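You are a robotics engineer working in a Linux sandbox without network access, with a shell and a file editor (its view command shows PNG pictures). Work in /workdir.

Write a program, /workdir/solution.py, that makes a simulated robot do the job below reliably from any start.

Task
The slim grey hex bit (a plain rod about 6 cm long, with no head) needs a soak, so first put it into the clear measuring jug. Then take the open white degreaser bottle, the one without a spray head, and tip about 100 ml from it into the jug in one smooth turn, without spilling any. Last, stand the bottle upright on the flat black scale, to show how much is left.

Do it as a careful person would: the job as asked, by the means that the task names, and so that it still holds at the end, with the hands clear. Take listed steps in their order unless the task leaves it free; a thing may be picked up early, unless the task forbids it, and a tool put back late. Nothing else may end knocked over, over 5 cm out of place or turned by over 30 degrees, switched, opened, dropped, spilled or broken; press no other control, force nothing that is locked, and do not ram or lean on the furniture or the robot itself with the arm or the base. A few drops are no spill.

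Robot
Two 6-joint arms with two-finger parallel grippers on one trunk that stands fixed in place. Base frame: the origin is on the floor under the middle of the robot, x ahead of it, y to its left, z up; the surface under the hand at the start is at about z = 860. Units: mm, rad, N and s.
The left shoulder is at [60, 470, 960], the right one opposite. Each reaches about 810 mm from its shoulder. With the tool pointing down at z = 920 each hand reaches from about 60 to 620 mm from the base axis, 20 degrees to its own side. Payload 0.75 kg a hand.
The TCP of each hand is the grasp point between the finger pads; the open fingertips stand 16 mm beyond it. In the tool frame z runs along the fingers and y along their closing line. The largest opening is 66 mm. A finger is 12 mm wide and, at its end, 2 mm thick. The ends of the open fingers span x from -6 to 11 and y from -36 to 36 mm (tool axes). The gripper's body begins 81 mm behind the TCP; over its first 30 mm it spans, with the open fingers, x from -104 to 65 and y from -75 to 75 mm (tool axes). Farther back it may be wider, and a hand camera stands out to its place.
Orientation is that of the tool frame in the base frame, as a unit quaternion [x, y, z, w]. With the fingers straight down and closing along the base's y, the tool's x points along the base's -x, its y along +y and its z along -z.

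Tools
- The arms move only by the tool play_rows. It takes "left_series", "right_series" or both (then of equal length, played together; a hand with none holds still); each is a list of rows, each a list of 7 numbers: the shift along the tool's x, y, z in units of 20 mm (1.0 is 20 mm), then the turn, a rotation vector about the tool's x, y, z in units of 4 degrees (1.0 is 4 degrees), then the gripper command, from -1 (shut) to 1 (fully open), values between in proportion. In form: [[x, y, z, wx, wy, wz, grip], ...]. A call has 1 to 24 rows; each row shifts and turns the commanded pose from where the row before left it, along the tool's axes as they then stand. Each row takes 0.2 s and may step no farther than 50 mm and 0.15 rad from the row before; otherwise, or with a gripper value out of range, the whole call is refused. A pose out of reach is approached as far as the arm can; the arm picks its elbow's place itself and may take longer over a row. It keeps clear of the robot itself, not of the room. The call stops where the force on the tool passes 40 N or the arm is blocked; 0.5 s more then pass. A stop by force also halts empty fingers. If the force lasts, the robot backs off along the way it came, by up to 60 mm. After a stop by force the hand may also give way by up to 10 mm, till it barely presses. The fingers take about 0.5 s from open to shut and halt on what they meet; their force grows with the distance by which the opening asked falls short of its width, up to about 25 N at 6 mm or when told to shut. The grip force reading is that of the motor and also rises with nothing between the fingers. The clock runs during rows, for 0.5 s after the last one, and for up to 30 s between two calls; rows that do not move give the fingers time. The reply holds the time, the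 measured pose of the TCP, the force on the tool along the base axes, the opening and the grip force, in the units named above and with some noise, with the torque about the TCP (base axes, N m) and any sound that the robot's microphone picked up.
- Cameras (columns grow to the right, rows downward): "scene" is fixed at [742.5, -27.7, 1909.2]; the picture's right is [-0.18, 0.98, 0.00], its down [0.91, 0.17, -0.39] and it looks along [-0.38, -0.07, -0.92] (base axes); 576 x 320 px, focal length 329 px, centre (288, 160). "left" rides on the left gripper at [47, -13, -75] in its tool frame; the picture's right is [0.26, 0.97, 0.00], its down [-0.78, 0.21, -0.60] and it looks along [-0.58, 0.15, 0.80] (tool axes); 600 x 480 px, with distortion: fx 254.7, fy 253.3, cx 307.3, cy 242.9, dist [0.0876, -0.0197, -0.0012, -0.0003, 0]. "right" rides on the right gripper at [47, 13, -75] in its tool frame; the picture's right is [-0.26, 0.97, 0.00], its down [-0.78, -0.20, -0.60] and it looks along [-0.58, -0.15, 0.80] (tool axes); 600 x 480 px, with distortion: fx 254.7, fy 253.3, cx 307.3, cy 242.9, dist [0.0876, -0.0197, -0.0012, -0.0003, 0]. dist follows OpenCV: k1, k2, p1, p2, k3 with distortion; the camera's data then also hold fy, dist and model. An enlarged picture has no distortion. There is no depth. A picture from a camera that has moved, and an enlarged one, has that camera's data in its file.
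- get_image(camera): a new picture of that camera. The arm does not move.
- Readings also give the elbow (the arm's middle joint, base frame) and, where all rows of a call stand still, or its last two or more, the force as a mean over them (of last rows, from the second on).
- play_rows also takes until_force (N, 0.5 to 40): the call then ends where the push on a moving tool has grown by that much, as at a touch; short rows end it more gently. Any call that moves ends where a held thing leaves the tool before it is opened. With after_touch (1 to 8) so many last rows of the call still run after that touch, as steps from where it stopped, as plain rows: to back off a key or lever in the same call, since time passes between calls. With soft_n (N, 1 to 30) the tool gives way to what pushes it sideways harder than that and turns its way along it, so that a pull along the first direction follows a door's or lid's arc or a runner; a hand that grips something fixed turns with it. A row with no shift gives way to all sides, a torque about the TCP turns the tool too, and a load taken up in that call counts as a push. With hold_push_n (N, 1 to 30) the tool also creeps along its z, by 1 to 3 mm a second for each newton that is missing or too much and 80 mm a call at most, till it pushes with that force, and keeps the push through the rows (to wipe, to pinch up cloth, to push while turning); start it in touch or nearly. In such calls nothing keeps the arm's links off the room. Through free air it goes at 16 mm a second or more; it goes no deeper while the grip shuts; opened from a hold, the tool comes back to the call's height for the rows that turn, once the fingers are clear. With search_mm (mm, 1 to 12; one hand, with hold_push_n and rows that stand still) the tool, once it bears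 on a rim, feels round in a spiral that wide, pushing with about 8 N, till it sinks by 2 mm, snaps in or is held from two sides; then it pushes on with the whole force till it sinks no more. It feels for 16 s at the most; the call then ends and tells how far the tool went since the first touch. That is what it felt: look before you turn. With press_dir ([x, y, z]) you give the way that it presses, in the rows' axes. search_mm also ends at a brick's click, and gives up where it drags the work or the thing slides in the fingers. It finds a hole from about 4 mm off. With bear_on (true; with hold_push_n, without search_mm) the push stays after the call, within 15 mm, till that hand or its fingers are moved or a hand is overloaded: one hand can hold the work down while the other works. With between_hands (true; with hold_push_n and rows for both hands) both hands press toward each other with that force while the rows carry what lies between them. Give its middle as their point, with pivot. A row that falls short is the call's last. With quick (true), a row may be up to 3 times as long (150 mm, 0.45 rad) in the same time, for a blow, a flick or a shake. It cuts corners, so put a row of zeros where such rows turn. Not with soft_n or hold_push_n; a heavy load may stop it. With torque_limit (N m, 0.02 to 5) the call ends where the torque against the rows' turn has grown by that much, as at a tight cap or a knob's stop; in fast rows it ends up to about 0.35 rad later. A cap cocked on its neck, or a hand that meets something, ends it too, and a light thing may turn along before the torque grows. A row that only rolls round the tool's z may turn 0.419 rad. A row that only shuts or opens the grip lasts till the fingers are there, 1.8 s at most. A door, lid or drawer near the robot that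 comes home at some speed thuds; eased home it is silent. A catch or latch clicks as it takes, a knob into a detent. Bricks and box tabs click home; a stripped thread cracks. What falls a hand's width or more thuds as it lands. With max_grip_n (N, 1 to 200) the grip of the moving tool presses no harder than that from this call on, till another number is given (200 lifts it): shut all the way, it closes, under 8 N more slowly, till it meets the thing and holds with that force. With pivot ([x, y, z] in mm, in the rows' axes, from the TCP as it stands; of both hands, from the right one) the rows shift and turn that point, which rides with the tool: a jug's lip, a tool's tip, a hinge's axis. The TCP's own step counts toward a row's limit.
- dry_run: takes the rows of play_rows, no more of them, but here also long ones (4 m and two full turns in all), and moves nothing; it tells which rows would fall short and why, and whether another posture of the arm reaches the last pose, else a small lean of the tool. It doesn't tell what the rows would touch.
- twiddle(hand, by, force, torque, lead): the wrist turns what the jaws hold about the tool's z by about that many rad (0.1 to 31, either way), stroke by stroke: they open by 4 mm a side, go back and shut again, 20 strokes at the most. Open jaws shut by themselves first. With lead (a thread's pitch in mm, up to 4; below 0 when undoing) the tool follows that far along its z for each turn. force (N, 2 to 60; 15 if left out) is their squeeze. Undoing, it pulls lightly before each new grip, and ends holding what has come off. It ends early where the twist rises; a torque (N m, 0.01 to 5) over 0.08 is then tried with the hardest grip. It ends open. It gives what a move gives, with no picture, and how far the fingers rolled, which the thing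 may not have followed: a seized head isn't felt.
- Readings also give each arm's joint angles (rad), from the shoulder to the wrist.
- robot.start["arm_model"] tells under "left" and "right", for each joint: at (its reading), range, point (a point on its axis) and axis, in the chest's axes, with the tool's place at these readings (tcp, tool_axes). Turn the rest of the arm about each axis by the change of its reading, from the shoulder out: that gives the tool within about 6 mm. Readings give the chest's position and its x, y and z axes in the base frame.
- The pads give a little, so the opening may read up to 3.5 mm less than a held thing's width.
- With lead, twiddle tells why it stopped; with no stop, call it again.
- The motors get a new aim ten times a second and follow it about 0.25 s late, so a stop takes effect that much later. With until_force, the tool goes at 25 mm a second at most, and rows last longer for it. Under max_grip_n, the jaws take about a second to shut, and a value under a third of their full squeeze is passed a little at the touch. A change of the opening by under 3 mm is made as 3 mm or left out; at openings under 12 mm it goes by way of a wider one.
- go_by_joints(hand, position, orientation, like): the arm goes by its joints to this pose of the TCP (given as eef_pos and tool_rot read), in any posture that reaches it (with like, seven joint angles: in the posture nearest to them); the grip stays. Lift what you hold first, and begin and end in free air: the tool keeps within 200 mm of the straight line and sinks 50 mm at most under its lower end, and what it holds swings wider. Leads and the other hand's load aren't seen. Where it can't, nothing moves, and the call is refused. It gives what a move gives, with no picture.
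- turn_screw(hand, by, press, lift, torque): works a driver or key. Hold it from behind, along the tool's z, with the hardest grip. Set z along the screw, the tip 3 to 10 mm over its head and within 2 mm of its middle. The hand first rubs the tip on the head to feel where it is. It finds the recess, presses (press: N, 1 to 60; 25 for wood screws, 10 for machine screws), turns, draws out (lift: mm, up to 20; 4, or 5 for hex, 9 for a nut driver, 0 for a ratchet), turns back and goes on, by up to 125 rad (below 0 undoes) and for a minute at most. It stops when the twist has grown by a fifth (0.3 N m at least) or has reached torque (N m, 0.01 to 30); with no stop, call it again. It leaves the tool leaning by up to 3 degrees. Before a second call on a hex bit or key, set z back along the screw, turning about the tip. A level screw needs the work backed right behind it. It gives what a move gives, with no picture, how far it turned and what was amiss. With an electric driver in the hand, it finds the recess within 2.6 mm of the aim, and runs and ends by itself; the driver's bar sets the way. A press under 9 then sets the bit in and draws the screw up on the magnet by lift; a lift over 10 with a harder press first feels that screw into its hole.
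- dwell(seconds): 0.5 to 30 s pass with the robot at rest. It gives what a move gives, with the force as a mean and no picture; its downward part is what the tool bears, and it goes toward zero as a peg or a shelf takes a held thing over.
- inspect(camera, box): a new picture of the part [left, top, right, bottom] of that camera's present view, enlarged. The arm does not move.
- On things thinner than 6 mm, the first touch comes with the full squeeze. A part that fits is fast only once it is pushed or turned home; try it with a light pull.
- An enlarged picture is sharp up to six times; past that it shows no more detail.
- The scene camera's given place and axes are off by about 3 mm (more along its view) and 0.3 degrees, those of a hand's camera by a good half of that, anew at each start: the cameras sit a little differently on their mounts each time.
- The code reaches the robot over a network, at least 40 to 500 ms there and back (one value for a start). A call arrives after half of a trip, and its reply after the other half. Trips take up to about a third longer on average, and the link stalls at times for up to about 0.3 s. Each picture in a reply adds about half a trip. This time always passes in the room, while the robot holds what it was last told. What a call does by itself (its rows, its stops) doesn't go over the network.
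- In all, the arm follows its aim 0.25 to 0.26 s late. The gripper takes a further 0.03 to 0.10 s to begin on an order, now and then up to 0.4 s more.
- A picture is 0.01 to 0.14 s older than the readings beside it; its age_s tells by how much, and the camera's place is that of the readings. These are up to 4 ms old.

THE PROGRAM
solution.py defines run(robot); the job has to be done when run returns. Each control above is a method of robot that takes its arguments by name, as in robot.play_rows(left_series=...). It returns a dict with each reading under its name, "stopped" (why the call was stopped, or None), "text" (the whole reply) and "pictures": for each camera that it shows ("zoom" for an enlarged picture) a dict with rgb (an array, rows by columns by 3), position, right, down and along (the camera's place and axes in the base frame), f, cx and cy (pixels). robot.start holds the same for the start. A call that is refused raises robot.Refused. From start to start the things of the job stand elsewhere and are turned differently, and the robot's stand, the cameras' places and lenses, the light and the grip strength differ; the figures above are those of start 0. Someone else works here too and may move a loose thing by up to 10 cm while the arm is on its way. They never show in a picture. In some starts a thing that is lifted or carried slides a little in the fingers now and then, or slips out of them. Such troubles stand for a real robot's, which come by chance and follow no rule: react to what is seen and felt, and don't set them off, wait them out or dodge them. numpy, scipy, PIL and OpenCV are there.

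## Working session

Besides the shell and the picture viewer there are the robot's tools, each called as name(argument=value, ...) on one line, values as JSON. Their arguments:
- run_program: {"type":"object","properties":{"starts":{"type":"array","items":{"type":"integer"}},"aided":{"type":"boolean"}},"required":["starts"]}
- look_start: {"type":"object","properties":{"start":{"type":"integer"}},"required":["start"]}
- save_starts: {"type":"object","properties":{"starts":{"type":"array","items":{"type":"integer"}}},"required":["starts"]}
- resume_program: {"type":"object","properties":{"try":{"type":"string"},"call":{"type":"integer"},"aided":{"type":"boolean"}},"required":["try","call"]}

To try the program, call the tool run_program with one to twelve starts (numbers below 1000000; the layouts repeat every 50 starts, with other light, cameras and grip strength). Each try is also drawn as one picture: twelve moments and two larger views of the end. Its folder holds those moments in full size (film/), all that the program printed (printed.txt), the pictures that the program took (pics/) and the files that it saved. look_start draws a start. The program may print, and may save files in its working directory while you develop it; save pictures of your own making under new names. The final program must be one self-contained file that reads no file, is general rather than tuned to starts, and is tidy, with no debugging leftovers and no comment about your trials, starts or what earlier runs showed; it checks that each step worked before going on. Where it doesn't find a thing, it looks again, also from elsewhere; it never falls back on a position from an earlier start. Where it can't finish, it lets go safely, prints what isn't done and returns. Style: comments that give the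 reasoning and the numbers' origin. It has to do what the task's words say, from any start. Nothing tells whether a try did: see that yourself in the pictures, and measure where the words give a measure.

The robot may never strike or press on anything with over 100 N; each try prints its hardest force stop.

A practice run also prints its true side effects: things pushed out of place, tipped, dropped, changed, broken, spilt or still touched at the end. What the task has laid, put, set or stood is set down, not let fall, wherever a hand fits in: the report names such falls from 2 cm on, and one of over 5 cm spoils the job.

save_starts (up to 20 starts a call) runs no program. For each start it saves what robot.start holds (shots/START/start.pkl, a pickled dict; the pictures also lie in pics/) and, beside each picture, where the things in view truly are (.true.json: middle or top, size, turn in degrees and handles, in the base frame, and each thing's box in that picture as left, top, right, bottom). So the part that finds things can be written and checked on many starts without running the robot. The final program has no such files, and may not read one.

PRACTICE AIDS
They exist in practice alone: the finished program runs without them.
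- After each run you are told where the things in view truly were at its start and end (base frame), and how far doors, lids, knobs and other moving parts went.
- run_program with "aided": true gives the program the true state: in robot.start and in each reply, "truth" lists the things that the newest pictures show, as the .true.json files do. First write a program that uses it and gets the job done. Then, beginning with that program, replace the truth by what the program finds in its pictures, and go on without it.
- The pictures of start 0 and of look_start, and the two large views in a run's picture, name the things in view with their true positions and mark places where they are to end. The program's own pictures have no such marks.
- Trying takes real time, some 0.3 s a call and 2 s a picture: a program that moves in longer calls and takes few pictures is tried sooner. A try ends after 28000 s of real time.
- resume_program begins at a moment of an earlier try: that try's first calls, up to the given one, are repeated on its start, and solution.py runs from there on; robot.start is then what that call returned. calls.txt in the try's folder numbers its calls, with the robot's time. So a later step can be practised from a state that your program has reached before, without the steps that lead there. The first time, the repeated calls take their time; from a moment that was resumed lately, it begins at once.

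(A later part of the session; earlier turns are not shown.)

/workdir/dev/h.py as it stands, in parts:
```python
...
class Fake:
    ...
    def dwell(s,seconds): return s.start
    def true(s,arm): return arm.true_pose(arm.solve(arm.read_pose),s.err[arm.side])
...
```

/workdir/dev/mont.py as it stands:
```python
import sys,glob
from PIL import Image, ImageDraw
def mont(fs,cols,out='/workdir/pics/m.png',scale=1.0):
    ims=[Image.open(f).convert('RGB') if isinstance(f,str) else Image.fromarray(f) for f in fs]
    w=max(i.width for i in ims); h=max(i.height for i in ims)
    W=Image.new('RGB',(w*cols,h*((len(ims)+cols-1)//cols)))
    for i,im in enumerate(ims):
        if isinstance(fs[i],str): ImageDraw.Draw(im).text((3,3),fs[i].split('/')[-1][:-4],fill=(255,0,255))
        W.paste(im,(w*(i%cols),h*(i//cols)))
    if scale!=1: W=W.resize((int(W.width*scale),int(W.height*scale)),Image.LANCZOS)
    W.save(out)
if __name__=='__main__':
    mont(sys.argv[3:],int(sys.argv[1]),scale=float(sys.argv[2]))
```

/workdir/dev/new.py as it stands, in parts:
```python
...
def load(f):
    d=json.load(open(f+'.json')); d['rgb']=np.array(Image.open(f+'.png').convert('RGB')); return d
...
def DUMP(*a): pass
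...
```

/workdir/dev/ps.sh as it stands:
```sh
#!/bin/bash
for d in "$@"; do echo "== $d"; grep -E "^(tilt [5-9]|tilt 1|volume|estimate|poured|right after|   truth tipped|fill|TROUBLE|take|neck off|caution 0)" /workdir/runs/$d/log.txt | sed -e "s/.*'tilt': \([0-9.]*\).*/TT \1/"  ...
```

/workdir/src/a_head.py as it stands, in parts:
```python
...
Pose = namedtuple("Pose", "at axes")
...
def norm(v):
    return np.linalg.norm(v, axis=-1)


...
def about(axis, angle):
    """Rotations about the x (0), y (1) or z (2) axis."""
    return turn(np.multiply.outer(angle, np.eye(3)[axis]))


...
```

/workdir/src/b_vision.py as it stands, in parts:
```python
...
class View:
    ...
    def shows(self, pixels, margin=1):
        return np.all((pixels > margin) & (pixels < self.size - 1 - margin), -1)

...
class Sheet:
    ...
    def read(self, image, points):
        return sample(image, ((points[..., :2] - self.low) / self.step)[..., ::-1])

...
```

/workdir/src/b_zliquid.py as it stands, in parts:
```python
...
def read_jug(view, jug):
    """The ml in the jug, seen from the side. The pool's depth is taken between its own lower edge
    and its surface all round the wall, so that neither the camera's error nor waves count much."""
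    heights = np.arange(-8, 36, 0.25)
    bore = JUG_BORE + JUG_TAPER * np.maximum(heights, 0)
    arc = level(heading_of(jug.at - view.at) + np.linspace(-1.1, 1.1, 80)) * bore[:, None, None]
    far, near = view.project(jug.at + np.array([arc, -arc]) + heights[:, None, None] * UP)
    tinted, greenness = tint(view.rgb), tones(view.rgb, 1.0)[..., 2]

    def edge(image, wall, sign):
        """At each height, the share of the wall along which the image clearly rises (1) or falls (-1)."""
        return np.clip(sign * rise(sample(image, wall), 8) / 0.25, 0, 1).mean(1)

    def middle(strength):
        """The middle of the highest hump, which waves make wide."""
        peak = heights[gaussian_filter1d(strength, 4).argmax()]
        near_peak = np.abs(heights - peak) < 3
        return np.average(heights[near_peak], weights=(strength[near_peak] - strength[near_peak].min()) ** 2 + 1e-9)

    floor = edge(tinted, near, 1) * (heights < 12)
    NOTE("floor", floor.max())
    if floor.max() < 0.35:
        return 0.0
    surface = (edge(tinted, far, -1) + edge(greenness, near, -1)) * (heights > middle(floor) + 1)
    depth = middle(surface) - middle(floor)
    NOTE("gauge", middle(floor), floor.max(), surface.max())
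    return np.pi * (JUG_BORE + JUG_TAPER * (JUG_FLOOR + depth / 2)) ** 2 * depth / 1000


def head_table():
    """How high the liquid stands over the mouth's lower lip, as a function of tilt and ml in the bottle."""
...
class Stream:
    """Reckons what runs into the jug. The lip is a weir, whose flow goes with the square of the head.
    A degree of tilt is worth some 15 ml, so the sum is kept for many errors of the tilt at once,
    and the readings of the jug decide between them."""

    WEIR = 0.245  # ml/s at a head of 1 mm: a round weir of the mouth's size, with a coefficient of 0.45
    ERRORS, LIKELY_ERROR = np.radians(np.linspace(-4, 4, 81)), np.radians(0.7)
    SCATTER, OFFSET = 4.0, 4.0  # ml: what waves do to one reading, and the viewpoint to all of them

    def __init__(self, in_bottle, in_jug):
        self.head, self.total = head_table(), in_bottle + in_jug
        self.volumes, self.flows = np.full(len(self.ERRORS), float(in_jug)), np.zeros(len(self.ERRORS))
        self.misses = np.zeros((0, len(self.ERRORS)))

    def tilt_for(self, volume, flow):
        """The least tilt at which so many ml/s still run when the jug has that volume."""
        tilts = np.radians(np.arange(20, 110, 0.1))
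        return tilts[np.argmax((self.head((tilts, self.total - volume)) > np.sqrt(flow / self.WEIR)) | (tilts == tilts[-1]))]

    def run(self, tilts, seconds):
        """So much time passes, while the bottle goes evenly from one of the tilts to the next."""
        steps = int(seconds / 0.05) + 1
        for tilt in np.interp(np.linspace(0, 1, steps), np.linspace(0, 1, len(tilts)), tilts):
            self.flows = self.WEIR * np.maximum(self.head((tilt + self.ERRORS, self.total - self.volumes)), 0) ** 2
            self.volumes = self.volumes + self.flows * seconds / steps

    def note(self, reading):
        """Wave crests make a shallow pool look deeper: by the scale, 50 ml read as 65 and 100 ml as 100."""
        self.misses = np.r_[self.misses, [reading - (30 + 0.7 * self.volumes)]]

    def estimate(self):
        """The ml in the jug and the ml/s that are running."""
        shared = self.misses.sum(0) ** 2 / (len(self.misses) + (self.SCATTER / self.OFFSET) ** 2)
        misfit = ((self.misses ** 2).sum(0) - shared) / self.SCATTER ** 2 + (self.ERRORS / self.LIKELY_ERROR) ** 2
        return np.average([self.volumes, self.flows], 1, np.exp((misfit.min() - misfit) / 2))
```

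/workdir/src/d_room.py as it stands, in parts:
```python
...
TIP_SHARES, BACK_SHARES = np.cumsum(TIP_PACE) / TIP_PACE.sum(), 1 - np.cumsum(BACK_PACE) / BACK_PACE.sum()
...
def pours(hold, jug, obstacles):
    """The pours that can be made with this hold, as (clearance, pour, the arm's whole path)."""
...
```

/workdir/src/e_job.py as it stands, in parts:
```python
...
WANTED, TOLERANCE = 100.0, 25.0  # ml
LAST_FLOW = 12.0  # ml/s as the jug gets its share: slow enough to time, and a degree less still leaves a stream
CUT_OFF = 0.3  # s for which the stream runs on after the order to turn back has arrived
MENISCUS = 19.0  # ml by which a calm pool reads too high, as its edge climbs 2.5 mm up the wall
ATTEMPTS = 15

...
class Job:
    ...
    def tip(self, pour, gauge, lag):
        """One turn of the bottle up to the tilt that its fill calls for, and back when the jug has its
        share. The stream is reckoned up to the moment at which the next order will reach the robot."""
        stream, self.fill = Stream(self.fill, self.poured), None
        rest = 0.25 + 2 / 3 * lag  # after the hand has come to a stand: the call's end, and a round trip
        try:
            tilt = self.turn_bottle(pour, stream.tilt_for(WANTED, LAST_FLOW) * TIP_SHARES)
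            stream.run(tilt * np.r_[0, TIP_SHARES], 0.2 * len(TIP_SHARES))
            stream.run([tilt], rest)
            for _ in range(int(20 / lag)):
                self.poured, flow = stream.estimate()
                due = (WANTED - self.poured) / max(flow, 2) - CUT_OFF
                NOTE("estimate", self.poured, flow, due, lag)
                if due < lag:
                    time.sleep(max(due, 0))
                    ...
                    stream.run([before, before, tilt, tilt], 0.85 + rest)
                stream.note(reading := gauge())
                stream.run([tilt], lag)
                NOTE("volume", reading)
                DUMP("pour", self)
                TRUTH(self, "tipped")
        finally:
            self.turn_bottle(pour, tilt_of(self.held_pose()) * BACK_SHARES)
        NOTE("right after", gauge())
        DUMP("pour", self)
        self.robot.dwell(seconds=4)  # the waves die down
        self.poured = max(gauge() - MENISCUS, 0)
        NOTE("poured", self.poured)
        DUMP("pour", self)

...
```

```bash
cd /workdir; cat dev/g11.py; echo ------; cat dev/g12.py; echo -----; cat dev/new.py
```

```text
exec(open('/workdir/dev/new.py').read())
t=time.process_time(); s=Stream(230,0); print(time.process_time()-t)
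for fill in(130,160,230,300,400,450):
    s=Stream(fill,0); T=s.tilt_for(100,12)
    for d in(0,-1,-2):
        s=Stream(fill,0); t=time.process_time(); s.run((T+np.radians(d))*np.r_[0,TIP_SHARES],4.6); c=time.process_time()-t; s.run([T+np.radians(d)],.5); out=[]
        for k in range(14):
            v,f=s.volumes[40],s.flows[40]; out.append(f'{v:.0f}/{f:.0f}/{(100-v)/max(f,2)-.3:.1f}')
            if v>100: break
            s.run([T+np.radians(d)],.5)
        print(fill,np.degrees(T).round(1),d,round(c,3),*out)
------
exec(open('/workdir/dev/new.py').read())
L=[]
def NOTE(*a): L.append(a)
ims=[]
for d in sys.argv[1:]:
    D=pickle.load(open(f'runs/{d}/dumps.pkl','rb'))
    P=[x for x in D if x[0]=='pour']; E=[x for x in D if x[0]=='empty'][-1]; jug=Pose(*E[2][0])
    for x in (P[0],P[-3],P[-1]):
        v=mk(x[1]); im=v.rgb.copy(); L.clear(); r=read_jug(v,jug)
        if r:
            f=L[-1][1]; dep=r*1000/np.pi/47.8**2
            for z,c in((f,(255,0,0)),(f+dep,(0,0,255))):
                for u in v.project(jug.at+ring(JUG_BORE+JUG_TAPER*z,z,40)[0]): cv2.circle(im,tuple(np.round(u).astype(int)),2,c,-1)
        if v.axes[2,1]>0: im=np.ascontiguousarray(im[::-1,::-1])
        im=np.ascontiguousarray(im[100:]); cv2.putText(im,f'{d[4:]} {r:.0f} '+' '.join(f'{q:.2f}' for q in L[-1][1:]),(10,30),0,.8,(255,0,0),2); ims.append(im)
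mont(ims,3,scale=0.8)
-----
import sys,pickle,glob,json; sys.path.insert(0,'/workdir/dev')
for f in sorted(glob.glob('/workdir/src/[a-e]_*.py')): exec(compile(open(f).read(),f,'exec'))
from PIL import Image
from mont import mont; from plot import plot
np.set_printoptions(precision=2,suppress=True,linewidth=170)
def load(f):
    d=json.load(open(f+'.json')); d['rgb']=np.array(Image.open(f+'.png').convert('RGB')); return d
def tr(T,name): return [t for t in T if t['name']==name][0]
def draw(view,pose,outline,k=1,col=(255,0,0),im=None):
    im=cv2.resize(view.rgb,None,fx=k,fy=k,interpolation=cv2.INTER_CUBIC) if im is None else im
    for u in view.project(place(pose,outline((view.at-pose.at)@pose.axes)[0])):
        if np.abs(u).max()<5000: cv2.circle(im,tuple(np.round(((u+.5)*k-.5)*8).astype(int)),8,col,-1,8,3)
    return im
def NOTE(*a): print('   ',*[np.round(x,2) if not isinstance(x,str) else x for x in a])
def LEAD(*a): pass
def TRUTH(*a): pass
def DUMP(*a): pass
def FINISH(*a): pass
def mk(d):
    v=View.__new__(View); v.__dict__.update(d); return v
def CHECK(*a): pass
def FORCE(*a): pass
def LOOK(*a): pass
```

```bash
cd /workdir; bash dev/ps.sh $(cd runs; ls -d 028_*) | cut -c1-600; ls -la runs | head -20; ls runs/028_start2 runs/028_start2/film
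```

```text
== 028_start103
fill 65.0 0.06 | take left -62.0 0.0 | neck off -2.45 10.26 27.4 | tilt 94.5 92.72 | (34/27) 48 TT 93 | (33/24) 55 (37/23) 52 (38/22) 48 (38/20) tilt 93.58 94.56 | 76 (68/23) 77 (71/22) 82 (75/21) 84 (79/20) 88 (82/20) 86 (85/19) 91 (88/18) 93 (91/17) 91 (93/17) 97 (96/16) right after 110.01 | lag 0.1 due -0.03 poured 91.14 | 
== 028_start150
fill 65.0 0.05 | take right -25.0 0.0 | neck off -0.71 11.74 26.9 | tilt 94.5 93.55 | (42/30) 43 TT 94 | (35/24) 58 (41/24) 57 (44/23) 56 (47/22) 62 (50/21) 62 (52/20) 66 (55/19) 69 (59/18) 70 (61/18) 69 (63/17) 70 (65/16) 71 (67/15) 76 (69/15) 78 (72/14) 76 (73/13) 76 (74/13) 81 (77/12) 82 (79/12) 81 (80/11) 87 (82/11) 82 (83/11) 83 (84/10) 87 (86/10) 89 (88/10) 91 (90/9) 87 (91/9) 93 (93/9) 95 (94/8) 90 (95/8) 96 (97/8) right after 116.73 | lag 0.12 due 0.09 poured 97.88 | take left -48.0 0.2 | 
== 028_start160
fill 65.5 0.06 | take left 25.0 0.0 | neck off -2.9 11.6 27.4 | 
   TROUBLE Trouble('the bottle has slid in the fingers')
   take left 25.0 0.0 | 
   TROUBLE Trouble('the bottle has slid in the fingers')
   take left 25.0 0.0 | neck off -1.47 11.37 27.2 | tilt 94.4 93.9 | (47/32) 34 TT 92 | (33/23) 28 (30/20) tilt 94.76 94.99 | 60 (58/19) 61 (61/18) 70 (66/17) 68 (69/17) 68 (72/16) 73 (75/15) 76 (78/15) 75 (80/14) 78 (82/14) 75 (84/13) 79 (86/13) 80 (88/12) 79 (89/12) 88 (92/11) 82 (93/11) 83 (94/10) 82 (95/10) 88 (97/10) right after 93.13 | lag 0.12 due 0.02 poured 73.01 | 
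   TROUBLE Trouble('too little has run into the jug')
   fill 40.0 0.07 | take left -25.0 0.0 | 
== 028_start164
fill 65.0 0.06 | take right -25.0 0.0 | neck off 0.71 14.24 26.9 | tilt 94.5 93.69 | (43/31) 42 TT 93 | (36/24) 45 (37/23) 50 (40/21) 47 (41/20) 50 (42/19) tilt 94.55 94.76 | 74 (69/18) 74 (72/17) 77 (75/16) 76 (78/16) 77 (79/15) 81 (82/14) 83 (84/14) 83 (86/13) 85 (88/13) 84 (90/12) 85 (91/12) 87 (93/11) 88 (94/11) 87 (95/10) 92 (97/10) right after 110.83 | lag 0.12 due -0.01 poured 92.03 | 
== 028_start2
fill 65.0 0.06 | take right -25.0 0.0 | neck off 1.21 13.02 27.6 | tilt 94.5 93.35 | (39/30) 0 TT 93 | (17/15) tilt 94.21 95.05 | 67 (57/23) 73 (66/24) 69 (71/23) 70 (74/22) 76 (78/22) 80 (82/21) 79 (85/20) 79 (87/19) 79 (89/19) 85 (92/18) 83 (94/17) right after 113.08 | lag 0.09 due 0.05 poured 94.28 | 
== 028_start218
fill 65.5 0.06 | take right -25.0 0.0 | neck off 0.27 12.13 27.0 | tilt 94.4 93.73 | (47/30) 57 TT 94 | (49/26) 84 (65/26) 71 (68/23) 71 (70/20) 75 (73/18) 74 (74/16) 78 (76/15) 83 (79/14) 86 (82/13) 86 (84/12) 90 (87/11) 91 (89/10) 95 (91/9) 95 (93/9) 99 (96/8) right after 125.5 | lag 0.22 due 0.2 poured 106.27 | take left -18.0 0.2 | 
== 028_start252
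fill 65.0 0.05 | take right -25.0 0.0 | neck off -0.04 13.48 27.7 | tilt 94.5 93.87 | (56/26) 72 TT 94 | (73/19) 74 (80/14) 85 (88/11) 95 (96/9) right after 106.97 | lag 0.69 due 0.09 poured 104.48 | 
== 028_start267
fill 66.0 0.06 | take left -35.0 0.0 | neck off 0.87 10.66 27.4 | tilt 94.3 93.04 | (39/29) 46 TT 93 | (36/24) 55 (41/23) 54 (43/21) 50 (44/19) 55 (46/18) tilt 93.9 94.28 | 76 (71/17) 82 (77/17) 85 (81/16) 85 (84/15) 90 (88/14) 93 (92/14) 94 (95/13) right after 101.63 | lag 0.15 due 0.07 poured 102.32 | 
total 256
drwxr-xr-x 64 agent agent 4096 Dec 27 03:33 .
drwxr-xr-x 11 agent agent 4096 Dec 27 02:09 ..
drwxr-xr-x  3 agent agent 4096 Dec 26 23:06 002_start1
drwxr-xr-x  4 agent agent 4096 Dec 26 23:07 003_start1
drwxr-xr-x  4 agent agent 4096 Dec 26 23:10 004_start1
drwxr-xr-x  4 agent agent 4096 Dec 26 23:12 005_start1
drwxr-xr-x  4 agent agent 4096 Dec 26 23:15 006_start1
drwxr-xr-x  4 agent agent 4096 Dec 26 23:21 007_start1
drwxr-xr-x  4 agent agent 4096 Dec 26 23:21 007_start5
drwxr-xr-x  4 agent agent 4096 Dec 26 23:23 008_start1
drwxr-xr-x  4 agent agent 4096 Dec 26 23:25 009_start1
drwxr-xr-x  4 agent agent 4096 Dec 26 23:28 010_start8
drwxr-xr-x  4 agent agent 4096 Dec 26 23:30 011_start8
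drwxr-xr-x  4 agent agent 4096 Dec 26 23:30 012_start8
drwxr-xr-x  4 agent agent 4096 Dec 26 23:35 013_start19
drwxr-xr-x  4 agent agent 4096 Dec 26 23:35 013_start4
drwxr-xr-x  4 agent agent 4096 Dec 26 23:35 013_start50
drwxr-xr-x  4 agent agent 4096 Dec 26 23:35 013_start52
drwxr-xr-x  4 agent agent 4096 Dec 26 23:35 013_start57
runs/028_start2:
calls.txt
display.png
dumps.pkl
film
film.png
log.txt
moves.pkl
pics
printed.txt
solution.py

runs/028_start2/film:
00_0s.png
01_13s.png
02_27s.png
03_55s.png
04_68s.png
05_83s.png
06_97s.png
07_111s.png
08_125s.png
09_153s.png
10_174s.png
11_194s.png
```

```bash
cd /workdir; cat dev/g8.py; echo ------; cat dev/g9.py; echo -----; cat dev/g10.py; grep -n "" runs/028_start164/calls.txt | sed -n '150,200p' | cut -c1-120
```

```text
exec(open('/workdir/dev/new.py').read())
import re
def NOTE(*a): pass
TRUE={'021_start4':162,'021_start53':168,'021_start19':166,'021_start0':160,'021_start9':149,'021_start6':164,'022_start123451':172,'022_start310010':170,'022_start424212':149,'022_start555505':176,'022_start70002':159,'022_start811':174,'022_start9008':170,'022_start999913':155}
out={}
for d,g in TRUE.items():
    C=[l.split() for l in open(f'runs/{d}/calls.txt')]; C=[(float(c[1]),c[3]) for c in C]
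    k=max(i for i,c in enumerate(C) if c[1]=='dwell'); k0=k-4
    lag=(C[k-1][0]-C[k0+1][0])/2
    log=open(f'runs/{d}/log.txt').read(); vols=[float(x) for x in re.findall(r'^volume (\S+)',log,re.M)]; L=float(re.findall(r'^volume .* (\S+)$',log,re.M)[0])
    tl=[(float(a),float(b)) for a,b in re.findall(r'^tilt (\S+) (\S+)',log,re.M)]
    i=next(i for i in range(k+1,len(C)) if C[i][1]=='play_rows' and C[i][0]-C[i-1][0]>5.2)
    t0=C[i][0]; ts=[]; nud=[]; j=i+1
    while len(ts)<len(vols):
        (ts if C[j][1]=='inspect' else nud).append(C[j][0]-t0); j+=1
    back=C[j][0]-t0-5.3
    out[d]=dict(ts=np.array(ts),vols=np.array(vols),nud=nud,back=back,V=264-g,tl=tl,lag=lag)
    print(d,'lag',round(lag,2),L,'dw',round(C[k][0]-C[k0][0],1),'tipdur',round(C[i][0]-C[i-1][0],1),np.round(ts,1),np.round(vols),np.round(nud,1),'back',round(back,1),264-g,[t[1] for t in tl[:-1]])
pickle.dump(out,open('dev/pours.pkl','wb'))
------
exec(open('/workdir/dev/new.py').read())
from scipy.optimize import brentq
from scipy.interpolate import RegularGridInterpolator as RGI
P=pickle.load(open('dev/pours.pkl','rb'))
P['021_start4']['ts']-=0; 
height,across=np.meshgrid(np.arange(BOTTLE_FLOOR+.5,BOTTLE_HEIGHT,1),np.arange(-BORE,BORE,0.25)+0.125)
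cells=2*np.sqrt(np.maximum((bottle_radius(height)-1)**2-across**2,0))/4000
TS=np.arange(50,112,1.); VS=np.arange(20,520,2.); HH=[]
for t in np.radians(TS):
    z=((height-BOTTLE_HEIGHT)*np.cos(t)-(across-MOUTH_RADIUS)*np.sin(t)).ravel(); o=z.argsort(); HH.append(np.interp(VS,np.cumsum(cells.ravel()[o]),z[o]))
HEAD=RGI((TS,VS),np.array(HH),bounds_error=False,fill_value=-9)
def sim(p,d,Cd,fill=230,n=2):
    T=[t[1]+d for t in p['tl'][:-1]]
    k=list(-5.3+0.2*np.arange(25)+0.25); a=list(np.r_[0,np.cumsum(TIP_PACE)/TIP_PACE.sum()]*T[0])
    if len(T)>1: k+=[p['nud'][0]-1.1+.25,p['nud'][0]-.5+.25]; a+=[T[0],T[1]]
    k+=list(p['back']+.25+0.2*np.arange(25)); a+=list(T[-1]*(1-np.r_[0,np.cumsum(BACK_PACE)/BACK_PACE.sum()]))
    t=np.arange(-4,p['back']+1.6,.04); tilt=np.interp(t,k,a); V=[0]
    for x in tilt[:-1]:
        H=max(HEAD((x,fill-V[-1])),0); V.append(V[-1]+.04*Cd*.551*42*(H/6.5)**n)
    return t,np.array(V)
if __name__=='__main__':
  for Cd,n in((.3,2),(.45,2),(.6,2),(.45,1.5),(.6,1.5)):
    ds=[];R=[]
    for k,p in P.items():
        d=brentq(lambda d:sim(p,d,Cd,n=n)[1][-1]-p['V'],-8,10,xtol=.02); t,V=sim(p,d,Cd,n=n); ds.append(d)
        m=np.interp(p['ts']-p['lag']*.67-.07-.2,t,V); R+=list(zip(m,p['vols']-m))
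        if (Cd,n)==(.45,2): print(k,round(d,1),m.round(),(p['vols']-m).round(),'flow',round((np.interp(p['back'],t,V)-np.interp(p['back']-.5,t,V))*2,1),'after',round(V[-1]-np.interp(p['back'],t,V),1))
    R=np.array(R); print(Cd,n,'d',np.mean(ds).round(2),np.std(ds).round(2),[(a,R[(R[:,0]>a)&(R[:,0]<=a+10),1].mean().round(1),R[(R[:,0]>a)&(R[:,0]<=a+10),1].std().round(1)) for a in range(50,100,10)])
-----
exec(open('/workdir/dev/g9.py').read().split("if __name__")[0])
DS=np.linspace(-3,3,61)
def bank(p,Cd,n=2,fill=230):
    T=[t[1] for t in p['tl'][:-1]]
    k=list(-5.3+0.2*np.arange(25)+0.25); a=list(np.r_[0,np.cumsum(TIP_PACE)/TIP_PACE.sum()]*T[0])
    if len(T)>1: k+=[p['nud'][0]-1.1+.25,p['nud'][0]-.5+.25]; a+=[T[0],T[1]]
    k+=list(p['back']+.25+0.2*np.arange(25)); a+=list(T[-1]*(1-np.r_[0,np.cumsum(BACK_PACE)/BACK_PACE.sum()]))
    t=np.arange(-4,p['back']+1.6,.04); tilt=np.interp(t,k,a); V=[np.zeros(len(DS))]
    for x in tilt[:-1]:
        H=np.maximum(HEAD(np.c_[x+DS,fill-V[-1]]),0); V.append(V[-1]+.04*Cd*.551*42*(H/6.5)**n)
    return t,np.array(V)
for Cd in(.4,.45,.55,.7):
  B={k:bank(p,Cd) for k,p in P.items()}
  for mu,sd in((0,0.01),(0,.5),(0,1.),(0,3)):
    for slope,sb in((0,4),(.3,4),(.3,2)):
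      if sd<.1 and slope: continue
      E=[]
      for k,p in P.items():
        t,V=B[k]; m=np.stack([np.interp(p['ts']-p['lag']*.67-.07,t,V[:,j]) for j in range(len(DS))],1)
        r=p['vols'][:,None]-m-slope*(100-m); n=len(r); s=4.
        chi=(r**2).sum(0)/s**2-r.sum(0)**2/(s**2*(n+s**2/sb**2))+((DS-mu)/sd)**2
        w=np.exp(-(chi-chi.min())/2); w/=w.sum(); E.append(w@V[-1]-p['V'])
      E=np.array(E); print(Cd,'prior',sd,'slope',slope,'sb',sb,'mean',E.mean().round(1),'sd',E.std().round(1),E.round())
```

```bash
cd /workdir; tail -40 runs/028_start164/calls.txt | head -5; grep -c . runs/028_start164/calls.txt; awk '{print $1,$2,$4}' runs/028_start164/calls.txt | tr '\n' ';' | cut -c1-3500
```

```text
110 157.0 s inspect
111 157.1 s inspect
112 157.2 s inspect
113 158.4 s play_rows
114 158.5 s inspect
149
1 3.4 play_rows;2 3.5 get_image;3 3.6 inspect;4 3.7 inspect;5 3.8 inspect;6 3.9 inspect;7 4.0 inspect;8 4.0 inspect;9 4.2 inspect;10 13.7 play_rows;11 13.8 get_image;12 20.6 play_rows;13 21.4 play_rows;14 21.5 get_image;15 27.7 play_rows;16 29.5 play_rows;17 32.7 play_rows;18 32.7 get_image;19 39.6 play_rows;20 40.6 play_rows;21 40.7 get_image;22 46.7 play_rows;23 48.5 play_rows;24 54.3 play_rows;25 54.3 get_image;26 54.7 inspect;27 54.9 inspect;28 57.2 play_rows;29 58.2 play_rows;30 60.5 play_rows;31 61.3 play_rows;32 62.1 play_rows;33 62.9 play_rows;34 64.5 play_rows;35 66.1 play_rows;36 67.3 play_rows;37 69.4 play_rows;38 74.9 play_rows;39 74.9 get_image;40 75.7 inspect;41 76.6 play_rows;42 77.4 play_rows;43 78.2 play_rows;44 80.7 play_rows;45 82.1 play_rows;46 84.1 play_rows;47 85.9 play_rows;48 85.9 get_image;49 86.9 inspect;50 92.2 play_rows;51 96.3 play_rows;52 96.3 get_image;53 97.1 inspect;54 97.3 inspect;55 97.4 inspect;56 105.5 play_rows;57 110.9 play_rows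;58 112.7 play_rows;59 112.7 get_image;60 113.2 inspect;61 115.3 play_rows;62 116.1 play_rows;63 116.2 get_image;64 116.7 inspect;65 118.5 play_rows;66 119.3 play_rows;67 120.0 play_rows;68 120.8 play_rows;69 120.9 get_image;70 121.3 inspect;71 123.0 play_rows;72 123.8 play_rows;73 123.8 get_image;74 124.2 inspect;75 125.2 play_rows;76 126.0 play_rows;77 126.7 play_rows;78 127.5 play_rows;79 128.3 play_rows;80 129.8 play_rows;81 131.4 play_rows;82 132.8 play_rows;83 133.8 play_rows;84 133.8 get_image;85 134.2 inspect;86 136.4 play_rows;87 136.5 inspect;88 139.7 play_rows;89 139.8 get_image;90 140.4 inspect;91 144.7 play_rows;92 145.5 play_rows;93 145.6 get_image;94 147.0 dwell;95 147.1 inspect;96 147.2 inspect;97 147.3 inspect;98 147.4 inspect;99 147.5 inspect;100 147.7 inspect;101 148.8 dwell;102 148.8 get_image;103 149.3 inspect;104 150.3 play_rows;105 151.3 play_rows;106 151.4 inspect;107 156.7 play_rows;108 156.8 inspect;109 156.9 inspect;110 157.0 inspect;111 157.1 inspect;112 157.2 inspect;113 158.4 play_rows;114 158.5 inspect;115 158.6 inspect;116 158.7 inspect;117 158.8 inspect;118 158.9 inspect;119 159.1 inspect;120 159.2 inspect;121 159.3 inspect;122 159.4 inspect;123 159.5 inspect;124 159.6 inspect;125 159.7 inspect;126 159.8 inspect;127 159.9 inspect;128 160.1 inspect;129 165.3 play_rows;130 165.3 inspect;131 170.0 dwell;132 170.0 inspect;133 174.3 play_rows;134 175.5 play_rows;135 175.6 inspect;136 179.8 play_rows;137 179.9 get_image;138 180.0 inspect;139 180.2 inspect;140 182.0 play_rows;141 184.5 play_rows;142 185.3 play_rows;143 186.8 play_rows;144 188.4 play_rows;145 190.8 play_rows;146 196.2 play_rows;147 197.8 play_rows;148 197.8 inspect;149 198.0 inspect;
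```

```bash
cd /workdir; cat > dev/p1.py <<'EOF'
# collects pours of the new format into dev/pours2.pkl
import re,pickle,numpy as np,sys,os
TRUE={'028_start2':172,'028_start150':164,'028_start164':170,'028_start252':160,'028_start267':161,'028_start103':159,'028_start160':175,'028_start218':159}
if os.path.exists('/workdir/dev/true.txt'):
    for l in open('/workdir/dev/true.txt'):
        a,b=l.split(); TRUE[a]=float(b)
out={}
for d,g in TRUE.items():
    C=[l.split() for l in open(f'/workdir/runs/{d}/calls.txt')]; C=[(float(c[1]),c[3]) for c in C]
    log=open(f'/workdir/runs/{d}/log.txt').read(); vols=[float(x) for x in re.findall(r'^volume (\S+)',log,re.M)]
    lag=float(re.findall(r'^estimate .* (\S+)$',log,re.M)[0])
    tl=[(float(a),float(b)) for a,b in re.findall(r'^tilt (\S+) (\S+)',log,re.M)]
    ks=[i for i in range(len(C)-7) if C[i][1]=='dwell' and C[i+7][1]=='dwell']; k=ks[-1]+7
    i=next(i for i in range(k+1,len(C)) if C[i][1]=='play_rows' and C[i][0]-C[i-1][0]>5.05)
    t0=C[i][0]; ts=[]; nud=[]; j=i+1
    while len(ts)<len(vols):
        (ts if C[j][1]=='inspect' else nud).append(C[j][0]-t0); j+=1
    back=C[j][0]-t0-5.1
    out[d]=dict(ts=np.array(ts),vols=np.array(vols),nud=nud,back=back,V=264-g,tl=tl,lag=lag,rows=23)
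    print(d,'lag',lag,'tipdur',round(C[i][0]-C[i-1][0],1),np.round(ts,1),np.round(vols),np.round(nud,1),'back',round(back,1),264-g,[t[1] for t in tl[:-1]])
P=pickle.load(open('/workdir/dev/pours.pkl','rb'))
for p in P.values(): p['rows']=24
P.update(out); pickle.dump(P,open('/workdir/dev/pours2.pkl','wb'))
EOF
python3 dev/p1.py; grep -n "_PACE =" src_bak_022/*.py
cat > dev/p2.py <<'EOF'
exec(open('/workdir/dev/new.py').read())
from scipy.optimize import brentq
P=pickle.load(open('dev/pours2.pkl','rb'))
HEAD=head_table()
OLD_T=np.interp(np.arange(24),[0,2,12,15,18,23],[3,7,7,3,1.3,.6])
def profile(p):
    n=p['rows']; T=[t[1] for t in p['tl'][:-1]]
    tp=np.interp(np.linspace(0,1,n+1),np.linspace(0,1,24),np.r_[0,TIP_SHARES]); bp=np.interp(np.linspace(0,1,n+1),np.linspace(0,1,24),np.r_[1,BACK_SHARES])
    k=list(-.2*n-.5+0.2*np.arange(n+1)+0.25); a=list(tp*T[0])
    for q,(u,v) in zip(p['nud'],zip(T,T[1:])): k+=[q-1.1+.25,q-.5+.25]; a+=[u,v]
    k+=list(p['back']+.25+0.2*np.arange(n+1)); a+=list(T[-1]*bp)
    t=np.arange(-4,p['back']+1.6,.04); return t,np.interp(t,k,a)
DS=np.linspace(-4,4,81)
def bank(p,W=.245,fill=230,n=2):
    t,tilt=profile(p); V=[np.zeros(len(DS))]
    for x in tilt[:-1]:
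        H=np.maximum(HEAD((np.radians(x+DS),fill-V[-1])),0); V.append(V[-1]+.04*W*6.5**2*(H/6.5)**n)
    return t,np.array(V)
if __name__=='__main__':
  for W in(.18,.245,.33):
    R=[];ds=[]
    for k,p in P.items():
        t,V=bank(p,W); j=np.interp(p['V'],V[-1],np.arange(81)); d=np.interp(j,np.arange(81),DS); v=V[:,int(j)]*(1-j%1)+V[:,int(j)+1]*(j%1); ds.append(d)
        m=np.interp(p['ts']-p['lag']*.67-.07,t,v); R+=[(a,b-a,c,1/len(m)) for a,b,c in zip(m,p['vols'],p['ts']) if b>0]
        if W==.245: print(k[4:],'d',round(d,1),'n',len(p['nud']),' '.join(f'{a:.0f}:{b-a:+.0f}' for a,b in zip(m,p['vols'])),'| after',round(v[-1]-np.interp(p['back'],t,v),1))
    R=np.array(R); print(W,'d',np.mean(ds).round(2),np.std(ds).round(2),[(a,R[(R[:,0]>a)&(R[:,0]<=a+10),1].mean().round(1),R[(R[:,0]>a)&(R[:,0]<=a+10),1].std().round(1)) for a in range(30,100,10)])
EOF
python3 dev/p2.py | sed 's/np.float64//g'
```

```text
028_start2 lag 0.09 tipdur 5.2 [0.1 1.5 1.5 1.6 1.7 1.8 1.9 2.  2.1 2.1 2.2 2.3] [ 0. 67. 73. 69. 70. 76. 80. 79. 79. 79. 85. 83.] [1.4] back 2.5 92 [93.35, 95.05]
028_start150 lag 0.12 tipdur 5.3 [0.1 0.2 0.3 0.4 0.5 0.6 0.7 0.8 0.9 1.  1.1 1.2 1.3 1.4 1.5 1.6 1.7 1.8
 1.9 2.  2.1 2.2 2.3 2.4 2.5 2.6 2.7 2.9 2.9 3.1] [43. 58. 57. 56. 62. 62. 66. 69. 70. 69. 70. 71. 76. 78. 76. 76. 81. 82.
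 81. 87. 82. 83. 87. 89. 91. 87. 93. 95. 90. 96.] [] back 3.3 100 [93.55]
028_start164 lag 0.12 tipdur 5.3 [0.1 0.2 0.3 0.4 0.5 1.8 1.9 2.  2.1 2.2 2.4 2.5 2.6 2.7 2.8 2.9 3.  3.1
 3.2 3.4] [42. 45. 50. 47. 50. 74. 74. 77. 76. 77. 81. 83. 83. 85. 84. 85. 87. 88.
 87. 92.] [1.7] back 3.5 94 [93.69, 94.76]
028_start252 lag 0.69 tipdur 5.8 [0.6 1.3 2.  2.7] [72. 74. 85. 95.] [] back 3.5 104 [93.87]
028_start267 lag 0.15 tipdur 5.3 [0.1 0.3 0.4 0.6 0.7 2.1 2.4 2.5 2.7 2.8 3.  3.1] [46. 55. 54. 50. 55. 76. 82. 85. 85. 90. 93. 94.] [2.] back 3.4 103 [93.04, 94.28]
028_start103 lag 0.1 tipdur 5.3 [0.  0.1 0.2 0.3 1.6 1.7 1.9 2.  2.1 2.2 2.3 2.4 2.5 2.6] [48. 55. 52. 48. 76. 77. 82. 84. 88. 86. 91. 93. 91. 97.] [1.6] back 2.7 105 [92.72, 94.56]
028_start160 lag 0.12 tipdur 5.4 [0.1 0.2 1.6 1.8 1.9 2.  2.1 2.3 2.4 2.5 2.6 2.7 2.9 3.  3.1 3.2 3.3 3.5
 3.6 3.7] [34. 28. 60. 61. 70. 68. 68. 73. 76. 75. 78. 75. 79. 80. 79. 88. 82. 83.
 82. 88.] [1.5] back 3.9 89 [93.9, 94.99]
028_start218 lag 0.22 tipdur 5.4 [0.2 0.4 0.6 0.8 1.  1.2 1.5 1.7 1.9 2.1 2.3 2.5 2.7 2.9 3.1] [57. 84. 71. 71. 75. 74. 78. 83. 86. 86. 90. 91. 95. 95. 99.] [] back 3.5 105 [93.73]
src_bak_022/d_room.py:321:TIP_PACE = np.interp(np.arange(24), [0, 2, 9.5, 13, 16, 23], [3, 8, 8, 3.2, 1.3, 0.5])
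src_bak_022/d_room.py:322:BACK_PACE = np.interp(np.arange(24), [0, 1, 17, 23], [3, 5, 5, 1])
0.18 d 0.55 0.63 [(30, (14.2), (4.3)), (40, (13.5), (8.3)), (50, (12.1), (4.4)), (60, (8.9), (3.5)), (70, (6.4), (3.4)), (80, (3.1), (3.8)), (90, (1.7), (3.4))]
start4 d -0.8 n 1 70:+3 76:+6 82:+4 87:+2 91:+4 | after 3.9
start53 d -0.3 n 0 30:+13 37:+15 46:+11 52:+11 57:+7 61:+8 65:+11 70:+8 73:+2 76:+6 79:+12 82:-1 85:+5 87:-13 89:+2 91:-3 92:+5 | after 1.5
start19 d 0.2 n 0 41:+12 52:+19 61:+13 68:+11 75:+10 81:+8 86:+5 90:+5 | after 4.5
start0 d 0.5 n 0 47:+14 61:+9 77:+8 87:+7 | after 3.5
start9 d 0.5 n 0 54:+23 76:+10 90:+10 | after 5.2
start6 d -0.3 n 0 37:+11 46:+10 56:+5 63:+4 69:+1 74:-0 80:+2 84:+1 87:+1 91:-1 94:+3 | after 2.7
start123451 d -0.5 n 0 39:+5 51:+1 59:+4 66:+5 72:+7 79:+8 | after 4.2
start310010 d 0.4 n 0 37:+17 47:+12 58:+7 64:+5 70:+7 75:+8 81:+7 | after 3.7
start424212 d -0.7 n 1 22:+16 29:+11 35:+10 41:+8 78:+5 90:+4 | after 9.3
start555505 d -0.3 n 0 34:+15 48:+15 59:+14 68:+12 | after 3.6
start70002 d -1.0 n 1 30:+20 38:+8 45:+9 52:+7 79:+4 87:+2 | after 5.7
start811 d -0.2 n 0 37:+14 53:+16 62:+15 70:+11 | after 4.3
start9008 d 0.0 n 0 48:+3 59:+10 70:+12 77:+11 | after 6.1
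start999913 d -0.1 n 0 43:+3 54:+9 63:-1 73:-4 79:-5 85:-7 90:-6 94:-7 98:-8 | after 3.4
start2 d -0.8 n 1 28:-28 63:+4 63:+9 66:+3 68:+1 71:+6 73:+7 75:+4 77:+2 77:+2 79:+6 81:+2 | after 5.5
start150 d 0.1 n 0 38:+4 42:+16 45:+12 48:+9 51:+12 53:+9 56:+10 58:+11 61:+10 63:+6 65:+5 67:+4 69:+7 71:+8 73:+4 74:+2 76:+5 78:+5 79:+2 81:+6 82:-0 83:-0 85:+3 86:+3 87:+4 88:-1 89:+4 92:+3 92:-2 94:+2 | after 2.9
start164 d -1.2 n 1 27:+15 30:+15 33:+18 35:+12 37:+12 64:+10 66:+8 68:+9 70:+7 71:+5 75:+6 76:+7 78:+5 79:+6 81:+4 82:+3 83:+4 84:+4 86:+2 88:+4 | after 3.4
start252 d -0.0 n 0 44:+28 63:+11 77:+8 87:+8 | after 2.8
start267 d 0.0 n 1 32:+15 38:+17 40:+13 45:+5 48:+7 76:-0 82:+0 84:+1 87:-2 89:+1 92:+2 93:+1 | after 3.9
start103 d 0.4 n 1 31:+18 34:+21 37:+15 40:+8 73:+3 75:+2 81:+2 83:+1 85:+3 87:-1 90:+2 92:+2 94:-2 95:+2 | after 5.6
start160 d -2.0 n 1 23:+11 25:+3 54:+6 58:+4 59:+10 61:+7 63:+5 66:+7 68:+9 69:+6 70:+8 72:+4 74:+5 76:+4 77:+3 78:+10 79:+3 81:+2 82:-0 83:+5 | after 2.8
start218 d 0.2 n 0 42:+15 48:+35 54:+18 59:+11 64:+11 68:+6 74:+4 78:+5 81:+5 84:+2 87:+3 90:+2 92:+3 94:+1 96:+3 | after 2.8
0.245 d -0.26 0.6 [(30, (13.5), (4.5)), (40, (12.5), (7.7)), (50, (10.2), (5.1)), (60, (7.2), (3.5)), (70, (5.2), (3.5)), (80, (2.3), (3.7)), (90, (0.3), (3.8))]
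0.33 d -0.93 0.59 [(30, (13.3), (3.5)), (40, (8.5), (5.5)), (50, (9.5), (7.8)), (60, (5.5), (3.6)), (70, (3.8), (3.4)), (80, (0.9), (3.9)), (90, (-0.1), (4.0))]
```

```bash
cd /workdir; cat > dev/p3.py <<'EOF'
exec(open('/workdir/dev/p2.py').read().split("if __name__")[0])
B={k:bank(p) for k,p in P.items()}
M={}
for k,p in P.items():
    t,V=B[k]; ok=p['vols']>0
    M[k]=(np.stack([np.interp(p['ts'][ok]-p['lag']*.67-.07,t,V[:,j]) for j in range(len(DS))],1),p['vols'][ok],p['ts'][ok],V[-1])
res=[]
for mu,sd in((-.3,.5),(-.3,.7),(-.3,1.),(-.3,2)):
  for a,b in((30,.7),(24,.75),(26,.73),(20,.8)):
    for sb in(2,3,4):
      for tau in(.5,1,2,99):
        E=[]
        for k,p in P.items():
            m,r,ts,end=M[k]; r=r[:,None]-(a+b*m); w=np.exp((ts-ts[-1])/tau)[:,None]/16.
            chi=(w*r**2).sum(0)-(w*r).sum(0)**2/(w.sum()+1/sb**2)+((DS-mu)/sd)**2
            q=np.exp(-(chi-chi.min())/2); q/=q.sum(); E.append(q@end-p['V'])
        E=np.array(E); res.append((E.std(),E.mean(),sd,a,b,sb,tau,E.round()))
res.sort(key=lambda x:x[0])
for r in res[:12]+[x for x in res if x[2:7] in((.7,30,.7,4,99),(.7,30,.7,2,1),(1.,30,.7,3,1))]: print(*[np.round(x,2) for x in r])
EOF
python3 dev/p3.py
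```

```text
3.09 -0.97 0.5 30 0.7 2 0.5 [  2.  -1.  -1.  -3.   2.  -1.  -0.  -4.   2.   3.   1.   1.   1. -11.  -3.  -3.   2.   2.  -4.  -5.   2.  -2.]
3.09 0.7 0.5 26 0.73 2 0.5 [ 3.  0.  1. -1.  3.  0.  1. -2.  3.  5.  3.  3.  3. -9. -1. -2.  3.  3. -2. -3.  4. -0.]
3.12 1.07 0.5 24 0.75 2 0.5 [ 3.  0.  1. -0.  4.  0.  2. -1.  3.  5.  3.  4.  3. -9. -0. -1.  4.  3. -2. -3.  4. -0.]
3.19 -0.8 0.7 30 0.7 3 0.5 [  1.  -1.  -0.  -1.   4.  -1.  -1.  -3.   1.   3.   0.   2.   1. -11.  -3.  -3.   1.   2.  -4.  -5.   1.  -1.]
3.22 -0.73 0.7 30 0.7 4 0.5 [  2.  -1.  -1.  -2.   2.  -1.  -0.  -3.   2.   3.   1.   1.   1. -10.  -2.  -3.   2.   2.  -4.  -5.   4.  -2.]
3.23 0.98 0.7 26 0.73 3 0.5 [  3.   0.   2.   1.   5.   0.   1.  -1.   3.   5.   2.   4.   3. -10.  -1.  -1.   3.   4.  -2.  -3.   3.   0.]
3.23 0.87 0.7 26 0.73 4 0.5 [ 3.  0.  1. -0.  4.  0.  2. -2.  3.  5.  3.  4.  3. -9. -0. -2.  4.  3. -2. -4.  5. -1.]
3.23 -1.65 0.5 30 0.7 2 1 [  1.  -3.  -0.  -3.   3.  -3.  -3.  -4.   0.   2.   0.   1.  -0. -12.  -3.  -4.   1.   2.  -5.  -5.   1.  -2.]
3.24 0.94 0.5 20 0.8 2 0.5 [ 3. -0.  1. -0.  4. -0.  2. -1.  3.  6.  2.  5.  4. -9. -0. -2.  3.  3. -2. -3.  4. -1.]
3.25 0.25 0.5 26 0.73 2 1 [  2.  -1.   2.  -1.   4.  -1.  -1.  -2.   2.   4.   2.   4.   2. -10.  -1.  -2.   3.   3.  -3.  -4.   3.  -0.]
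3.26 1.22 0.7 24 0.75 4 0.5 [ 3.  0.  1. -0.  4.  0.  2. -1.  3.  5.  3.  4.  3. -9.  0. -2.  4.  4. -2. -3.  5. -0.]
3.28 1.37 0.7 24 0.75 3 0.5 [ 3.  0.  2.  1.  6.  0.  2.  0.  3.  6.  2.  5.  4. -9. -0. -1.  3.  4. -2. -3.  3.  0.]
3.63 -1.65 0.7 30 0.7 2 1 [ -0.  -3.   1.  -1.   6.  -3.  -4.  -3.  -1.   2.  -2.   2.   0. -13.  -5.  -3.  -0.   3.  -5.  -5.  -1.  -1.]
3.81 -1.4 1.0 30 0.7 3 1 [ -0.  -3.   1.   0.   7.  -3.  -3.  -2.  -1.   3.  -2.   2.   1. -13.  -5.  -3.  -0.   3.  -4.  -4.  -1.  -1.]
4.28 -0.5 0.7 30 0.7 4 99 [  0.  -1.   1.  -3.   3.  -2.  -2.  -5.   1.   2.  -1.   2.  -0. -11.  -2.   1.   6.   1.  -3.  -4.  11.  -6.]
```

```bash
cd /workdir; cp -r src src_bak_028; python3 - <<'EOF'
import re
p='src/b_zliquid.py'; s=open(p).read()
s=s.replace('''    """The ml in the jug, seen from the side. The pool's depth is taken between its own lower edge
    and its surface all round the wall, so that neither the camera's error nor waves count much."""''','''    """The ml in the jug, seen from the side, or 0 if no pool shows. Its depth is taken between its own
    lower edge and its surface all round the wall, so that neither the camera's error nor waves count much."""''')
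old=s[s.index('    WEIR = 0.245'):]
new='''    WEIR = 0.245  # ml/s at a head of 1 mm: a round weir of the mouth's size, with a coefficient of 0.45
    ERRORS = np.radians(np.linspace(-4, 4, 81))
    USUAL_ERROR, LIKELY_ERROR = np.radians([-0.3, 0.7])  # the pads give way to the bottle's weight
    SCATTER, OFFSET = 4.0, 3.0  # ml: what waves do to one reading, and the viewpoint to all of them
    MEMORY = 0.6  # s; the deeper the pool, the better it reads, so older readings fade

    def __init__(self, in_bottle, in_jug):
        self.head, self.total = head_table(), in_bottle + in_jug
        self.volumes, self.flows = np.full(len(self.ERRORS), float(in_jug)), np.zeros(len(self.ERRORS))
        self.misses = np.zeros((3, len(self.ERRORS)))  # of the readings: count, sum, sum of squares

    def tilt_for(self, volume, flow):
        """The least tilt at which so many ml/s still run when the jug has that volume."""
        tilts = np.radians(np.arange(20, 110, 0.1))
        enough = self.head((tilts, self.total - volume)) > np.sqrt(flow / self.WEIR)
        return tilts[enough.argmax() if enough.any() else -1]

    def run(self, tilts, seconds):
        """So much time passes, while the bottle goes evenly from one of the tilts to the next."""
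        steps = int(seconds / 0.05) + 1
        for tilt in np.interp(np.linspace(0, 1, steps), np.linspace(0, 1, len(tilts)), tilts):
            self.flows = self.WEIR * np.maximum(self.head((tilt + self.ERRORS, self.total - self.volumes)), 0) ** 2
            self.volumes = self.volumes + self.flows * seconds / steps
        self.misses *= np.exp(-seconds / self.MEMORY)

    def note(self, reading):
        """Wave crests make a shallow pool look deeper: by the scale, 50 ml read as 63 and 100 ml as 99."""
        if reading:
            self.misses += (reading - (27 + 0.72 * self.volumes)) ** np.arange(3)[:, None]

    def estimate(self):
        """The ml in the jug and the ml/s that are running."""
        count, total, squares = self.misses
        misfit = (squares - total ** 2 / (count + (self.SCATTER / self.OFFSET) ** 2)) / self.SCATTER ** 2
        misfit += ((self.ERRORS - self.USUAL_ERROR) / self.LIKELY_ERROR) ** 2
        return np.average([self.volumes, self.flows], 1, np.exp((misfit.min() - misfit) / 2))
'''
s=s.replace(old,new); open(p,'w').write(s)
p='src/e_job.py'; s=open(p).read()
s=s.replace('''MENISCUS = 19.0  # ml by which a calm pool reads too high, as its edge climbs 2.5 mm up the wall
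''','''SAG = np.radians(0.8)  # by which the soft wrist falls short of a tilt, with the bottle held out
MENISCUS = 10.0  # ml by which a pool at rest reads too high, as its edge climbs up to 2.5 mm up the wall
''')
s=s.replace("tilt = self.turn_bottle(pour, stream.tilt_for(WANTED, LAST_FLOW) * TIP_SHARES)","tilt = self.turn_bottle(pour, (stream.tilt_for(WANTED, LAST_FLOW) + SAG) * TIP_SHARES)")
s=s.replace('''        NOTE("right after", gauge())
        DUMP("pour", self)
        self.robot.dwell(seconds=4)  # the waves die down
''','')
open(p,'w').write(s)
EOF
cat > dev/p4.py <<'EOF'
exec(open('/workdir/dev/new.py').read())
def NOTE(*a): pass
HEAD=head_table(); head_table=lambda: HEAD
class W:
    def __init__(s,rng,fill):
        s.rng=rng; s.fill=fill; s.V=0; s.tilt=0; s.d=np.radians(rng.normal(-.26,.6)); s.sag=np.radians(rng.normal(.95,.4)); s.rt=rng.uniform(.05,.5); s.off=rng.normal(0,3.2); s.n=-2; s.W=.245*np.exp(rng.normal(0,.1)); s.t=0; s.minflow=99
    def go(s,tilts,T):
        n=int(T/.05)+1
        for x in np.interp(np.linspace(0,1,n),np.linspace(0,1,len(tilts)),tilts):
            s.flow=s.W*max(HEAD((x+s.d,s.fill-s.V)),0)**2; s.V+=s.flow*T/n
        s.tilt=tilts[-1]; s.t+=T
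    def trip(s): return s.rt*(1+s.rng.exponential(.2))+(s.rng.random()<.05)*.3*s.rng.random()
def one(seed,fill):
    w=W(np.random.default_rng(seed),fill); j=Job.__new__(Job); j.fill=fill+w.rng.normal(0,3); j.poured=0
    def turn_bottle(pour,tilts):
        w.n+=1; tilts=np.array(tilts)
        if w.n==-1: tilts=tilts-w.sag*tilts/tilts[-1]
        elif tilts[-1]>1: w.d-=np.radians(w.rng.normal(.3,.3))
        else: w.last=w.flow; w.hold=w.t-w.t0
        w.go([w.tilt],w.trip()/2+.25); w.go(np.r_[w.tilt,tilts],.2*len(tilts)); 
        if w.n==-1: w.t0=w.t
        w.go([w.tilt],.25+w.trip()/2); return w.tilt
    def gauge():
        w.go([w.tilt],w.trip()/2); V=w.V-w.flow*.07; r=V+np.interp(V,[30,45,55,65,75,85,95],[13.5,12.5,10.2,7.2,5.2,2.3,.3])+w.off+w.rng.normal(0,2.3 if V>55 else 6); w.go([w.tilt],w.trip()); return r
    j.turn_bottle=turn_bottle; j.held_pose=lambda: Pose(np.zeros(3),about(0,w.tilt)); time.sleep=lambda s: w.go([w.tilt],s)
    j.tip(None,gauge,w.rt*1.5*1.22+.01)
    return w.V,w.n,w.rt,w.last,w.hold
for sag,fill in[(float(a),float(b)) for a,b in(x.split(',') for x in sys.argv[1:])]:
    SAG=np.radians(sag); R=np.array([one(s,fill) for s in range(120)]); f=R[:,2]<.25
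    print(sag,fill,'V',R[:,0].mean().round(1),R[:,0].std().round(1),R[:,0].min().round(),R[:,0].max().round(),'fast',R[f,0].mean().round(1),R[f,0].std().round(1),'slow',R[~f,0].mean().round(1),R[~f,0].std().round(1),'nudged',(R[:,1]>0).mean().round(2),'last flow',np.percentile(R[:,3],[2,50,98]).round(),'hold',np.percentile(R[:,4],[2,50,98]).round(1))
EOF
time python3 dev/p4.py 0,230 0.5,230 0.8,230 1.1,230 1.5,230 0.8,150 0.8,350 0.8,450
```

```text
0.0 230.0 V 100.5 5.4 87.0 115.0 fast 100.7 4.8 slow 100.2 5.9 nudged 0.22 last flow [ 4.  7. 17.] hold [1.9 4.7 7. ]
0.5 230.0 V 101.2 5.7 81.0 117.0 fast 101.8 4.7 slow 100.7 6.4 nudged 0.03 last flow [ 4.  9. 21.] hold [1.5 3.5 6.3]
0.8 230.0 V 101.3 5.8 83.0 119.0 fast 102.2 4.7 slow 100.5 6.4 nudged 0.02 last flow [ 5. 11. 23.] hold [1.3 2.9 5.4]
1.1 230.0 V 101.3 6.5 82.0 121.0 fast 102.5 5.2 slow 100.2 7.2 nudged 0.01 last flow [ 7. 13. 26.] hold [1.1 2.5 4.6]
1.5 230.0 V 101.0 7.2 83.0 122.0 fast 103.1 5.1 slow 99.2 8.2 nudged 0.0 last flow [ 9. 16. 30.] hold [0.9 2.  3.6]
0.8 150.0 V 99.9 5.9 84.0 113.0 fast 101.8 4.3 slow 98.3 6.4 nudged 0.0 last flow [ 7. 13. 24.] hold [0.9 2.  3.8]
0.8 350.0 V 101.5 6.0 82.0 121.0 fast 102.3 4.9 slow 100.9 6.7 nudged 0.03 last flow [ 5. 11. 24.] hold [1.3 3.1 5.7]
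0.8 450.0 V 101.5 5.9 83.0 121.0 fast 102.3 4.9 slow 100.8 6.6 nudged 0.02 last flow [ 5. 11. 24.] hold [1.2 2.9 5.4]
real	0m14.019s
user	0m14.072s
sys	0m0.063s
```

```bash
cd /workdir; sed -i 's/^SAG = np.radians(0.8)/SAG = np.radians(0.6)/' src/e_job.py; cat > dev/q1.py <<'EOF'
import glob,re,json,numpy as np
for d in sorted(glob.glob('/workdir/runs/02*')):
    n=int(d.split('start')[1])%50
    try: log=open(d+'/log.txt').read()
    except: continue
    T=json.load(open(glob.glob(f'/workdir/shots/{n}/**/*scene*.true.json',recursive=True)[0]))
    T=T if isinstance(T,list) else T.get('things',T)
    out=[]
    for key,name in(('jug','jug'),('bottle','degreaser bottle'),('bit','hex bit'),('scale','scale')):
        t=[x for x in T if name in x['name']][0]; c=np.array(t.get('middle') or t.get('top'))[:2]
        ms=[np.array(m.split(),float)[:2] for m in re.findall(rf'^{key} \[([-0-9. ]*)\]',log,re.M)]
        out.append(f'{key} '+' '.join(f'{np.linalg.norm(m-c):.0f}' for m in ms[:4]))
    print(d[14:],' | '.join(out))
EOF
python3 dev/q1.py
```

```text
Traceback (most recent call last):
  File "/workdir/dev/q1.py", line 10, in <module>
    t=[x for x in T if name in x['name']][0]; c=np.array(t.get('middle') or t.get('top'))[:2]
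                                                ~~~~~~~~~~~~~~~~~~~~~~~~~~~~~~~~~~~~~~~~~^^^^
IndexError: too many indices for array: array is 0-dimensional, but 1 were indexed
```

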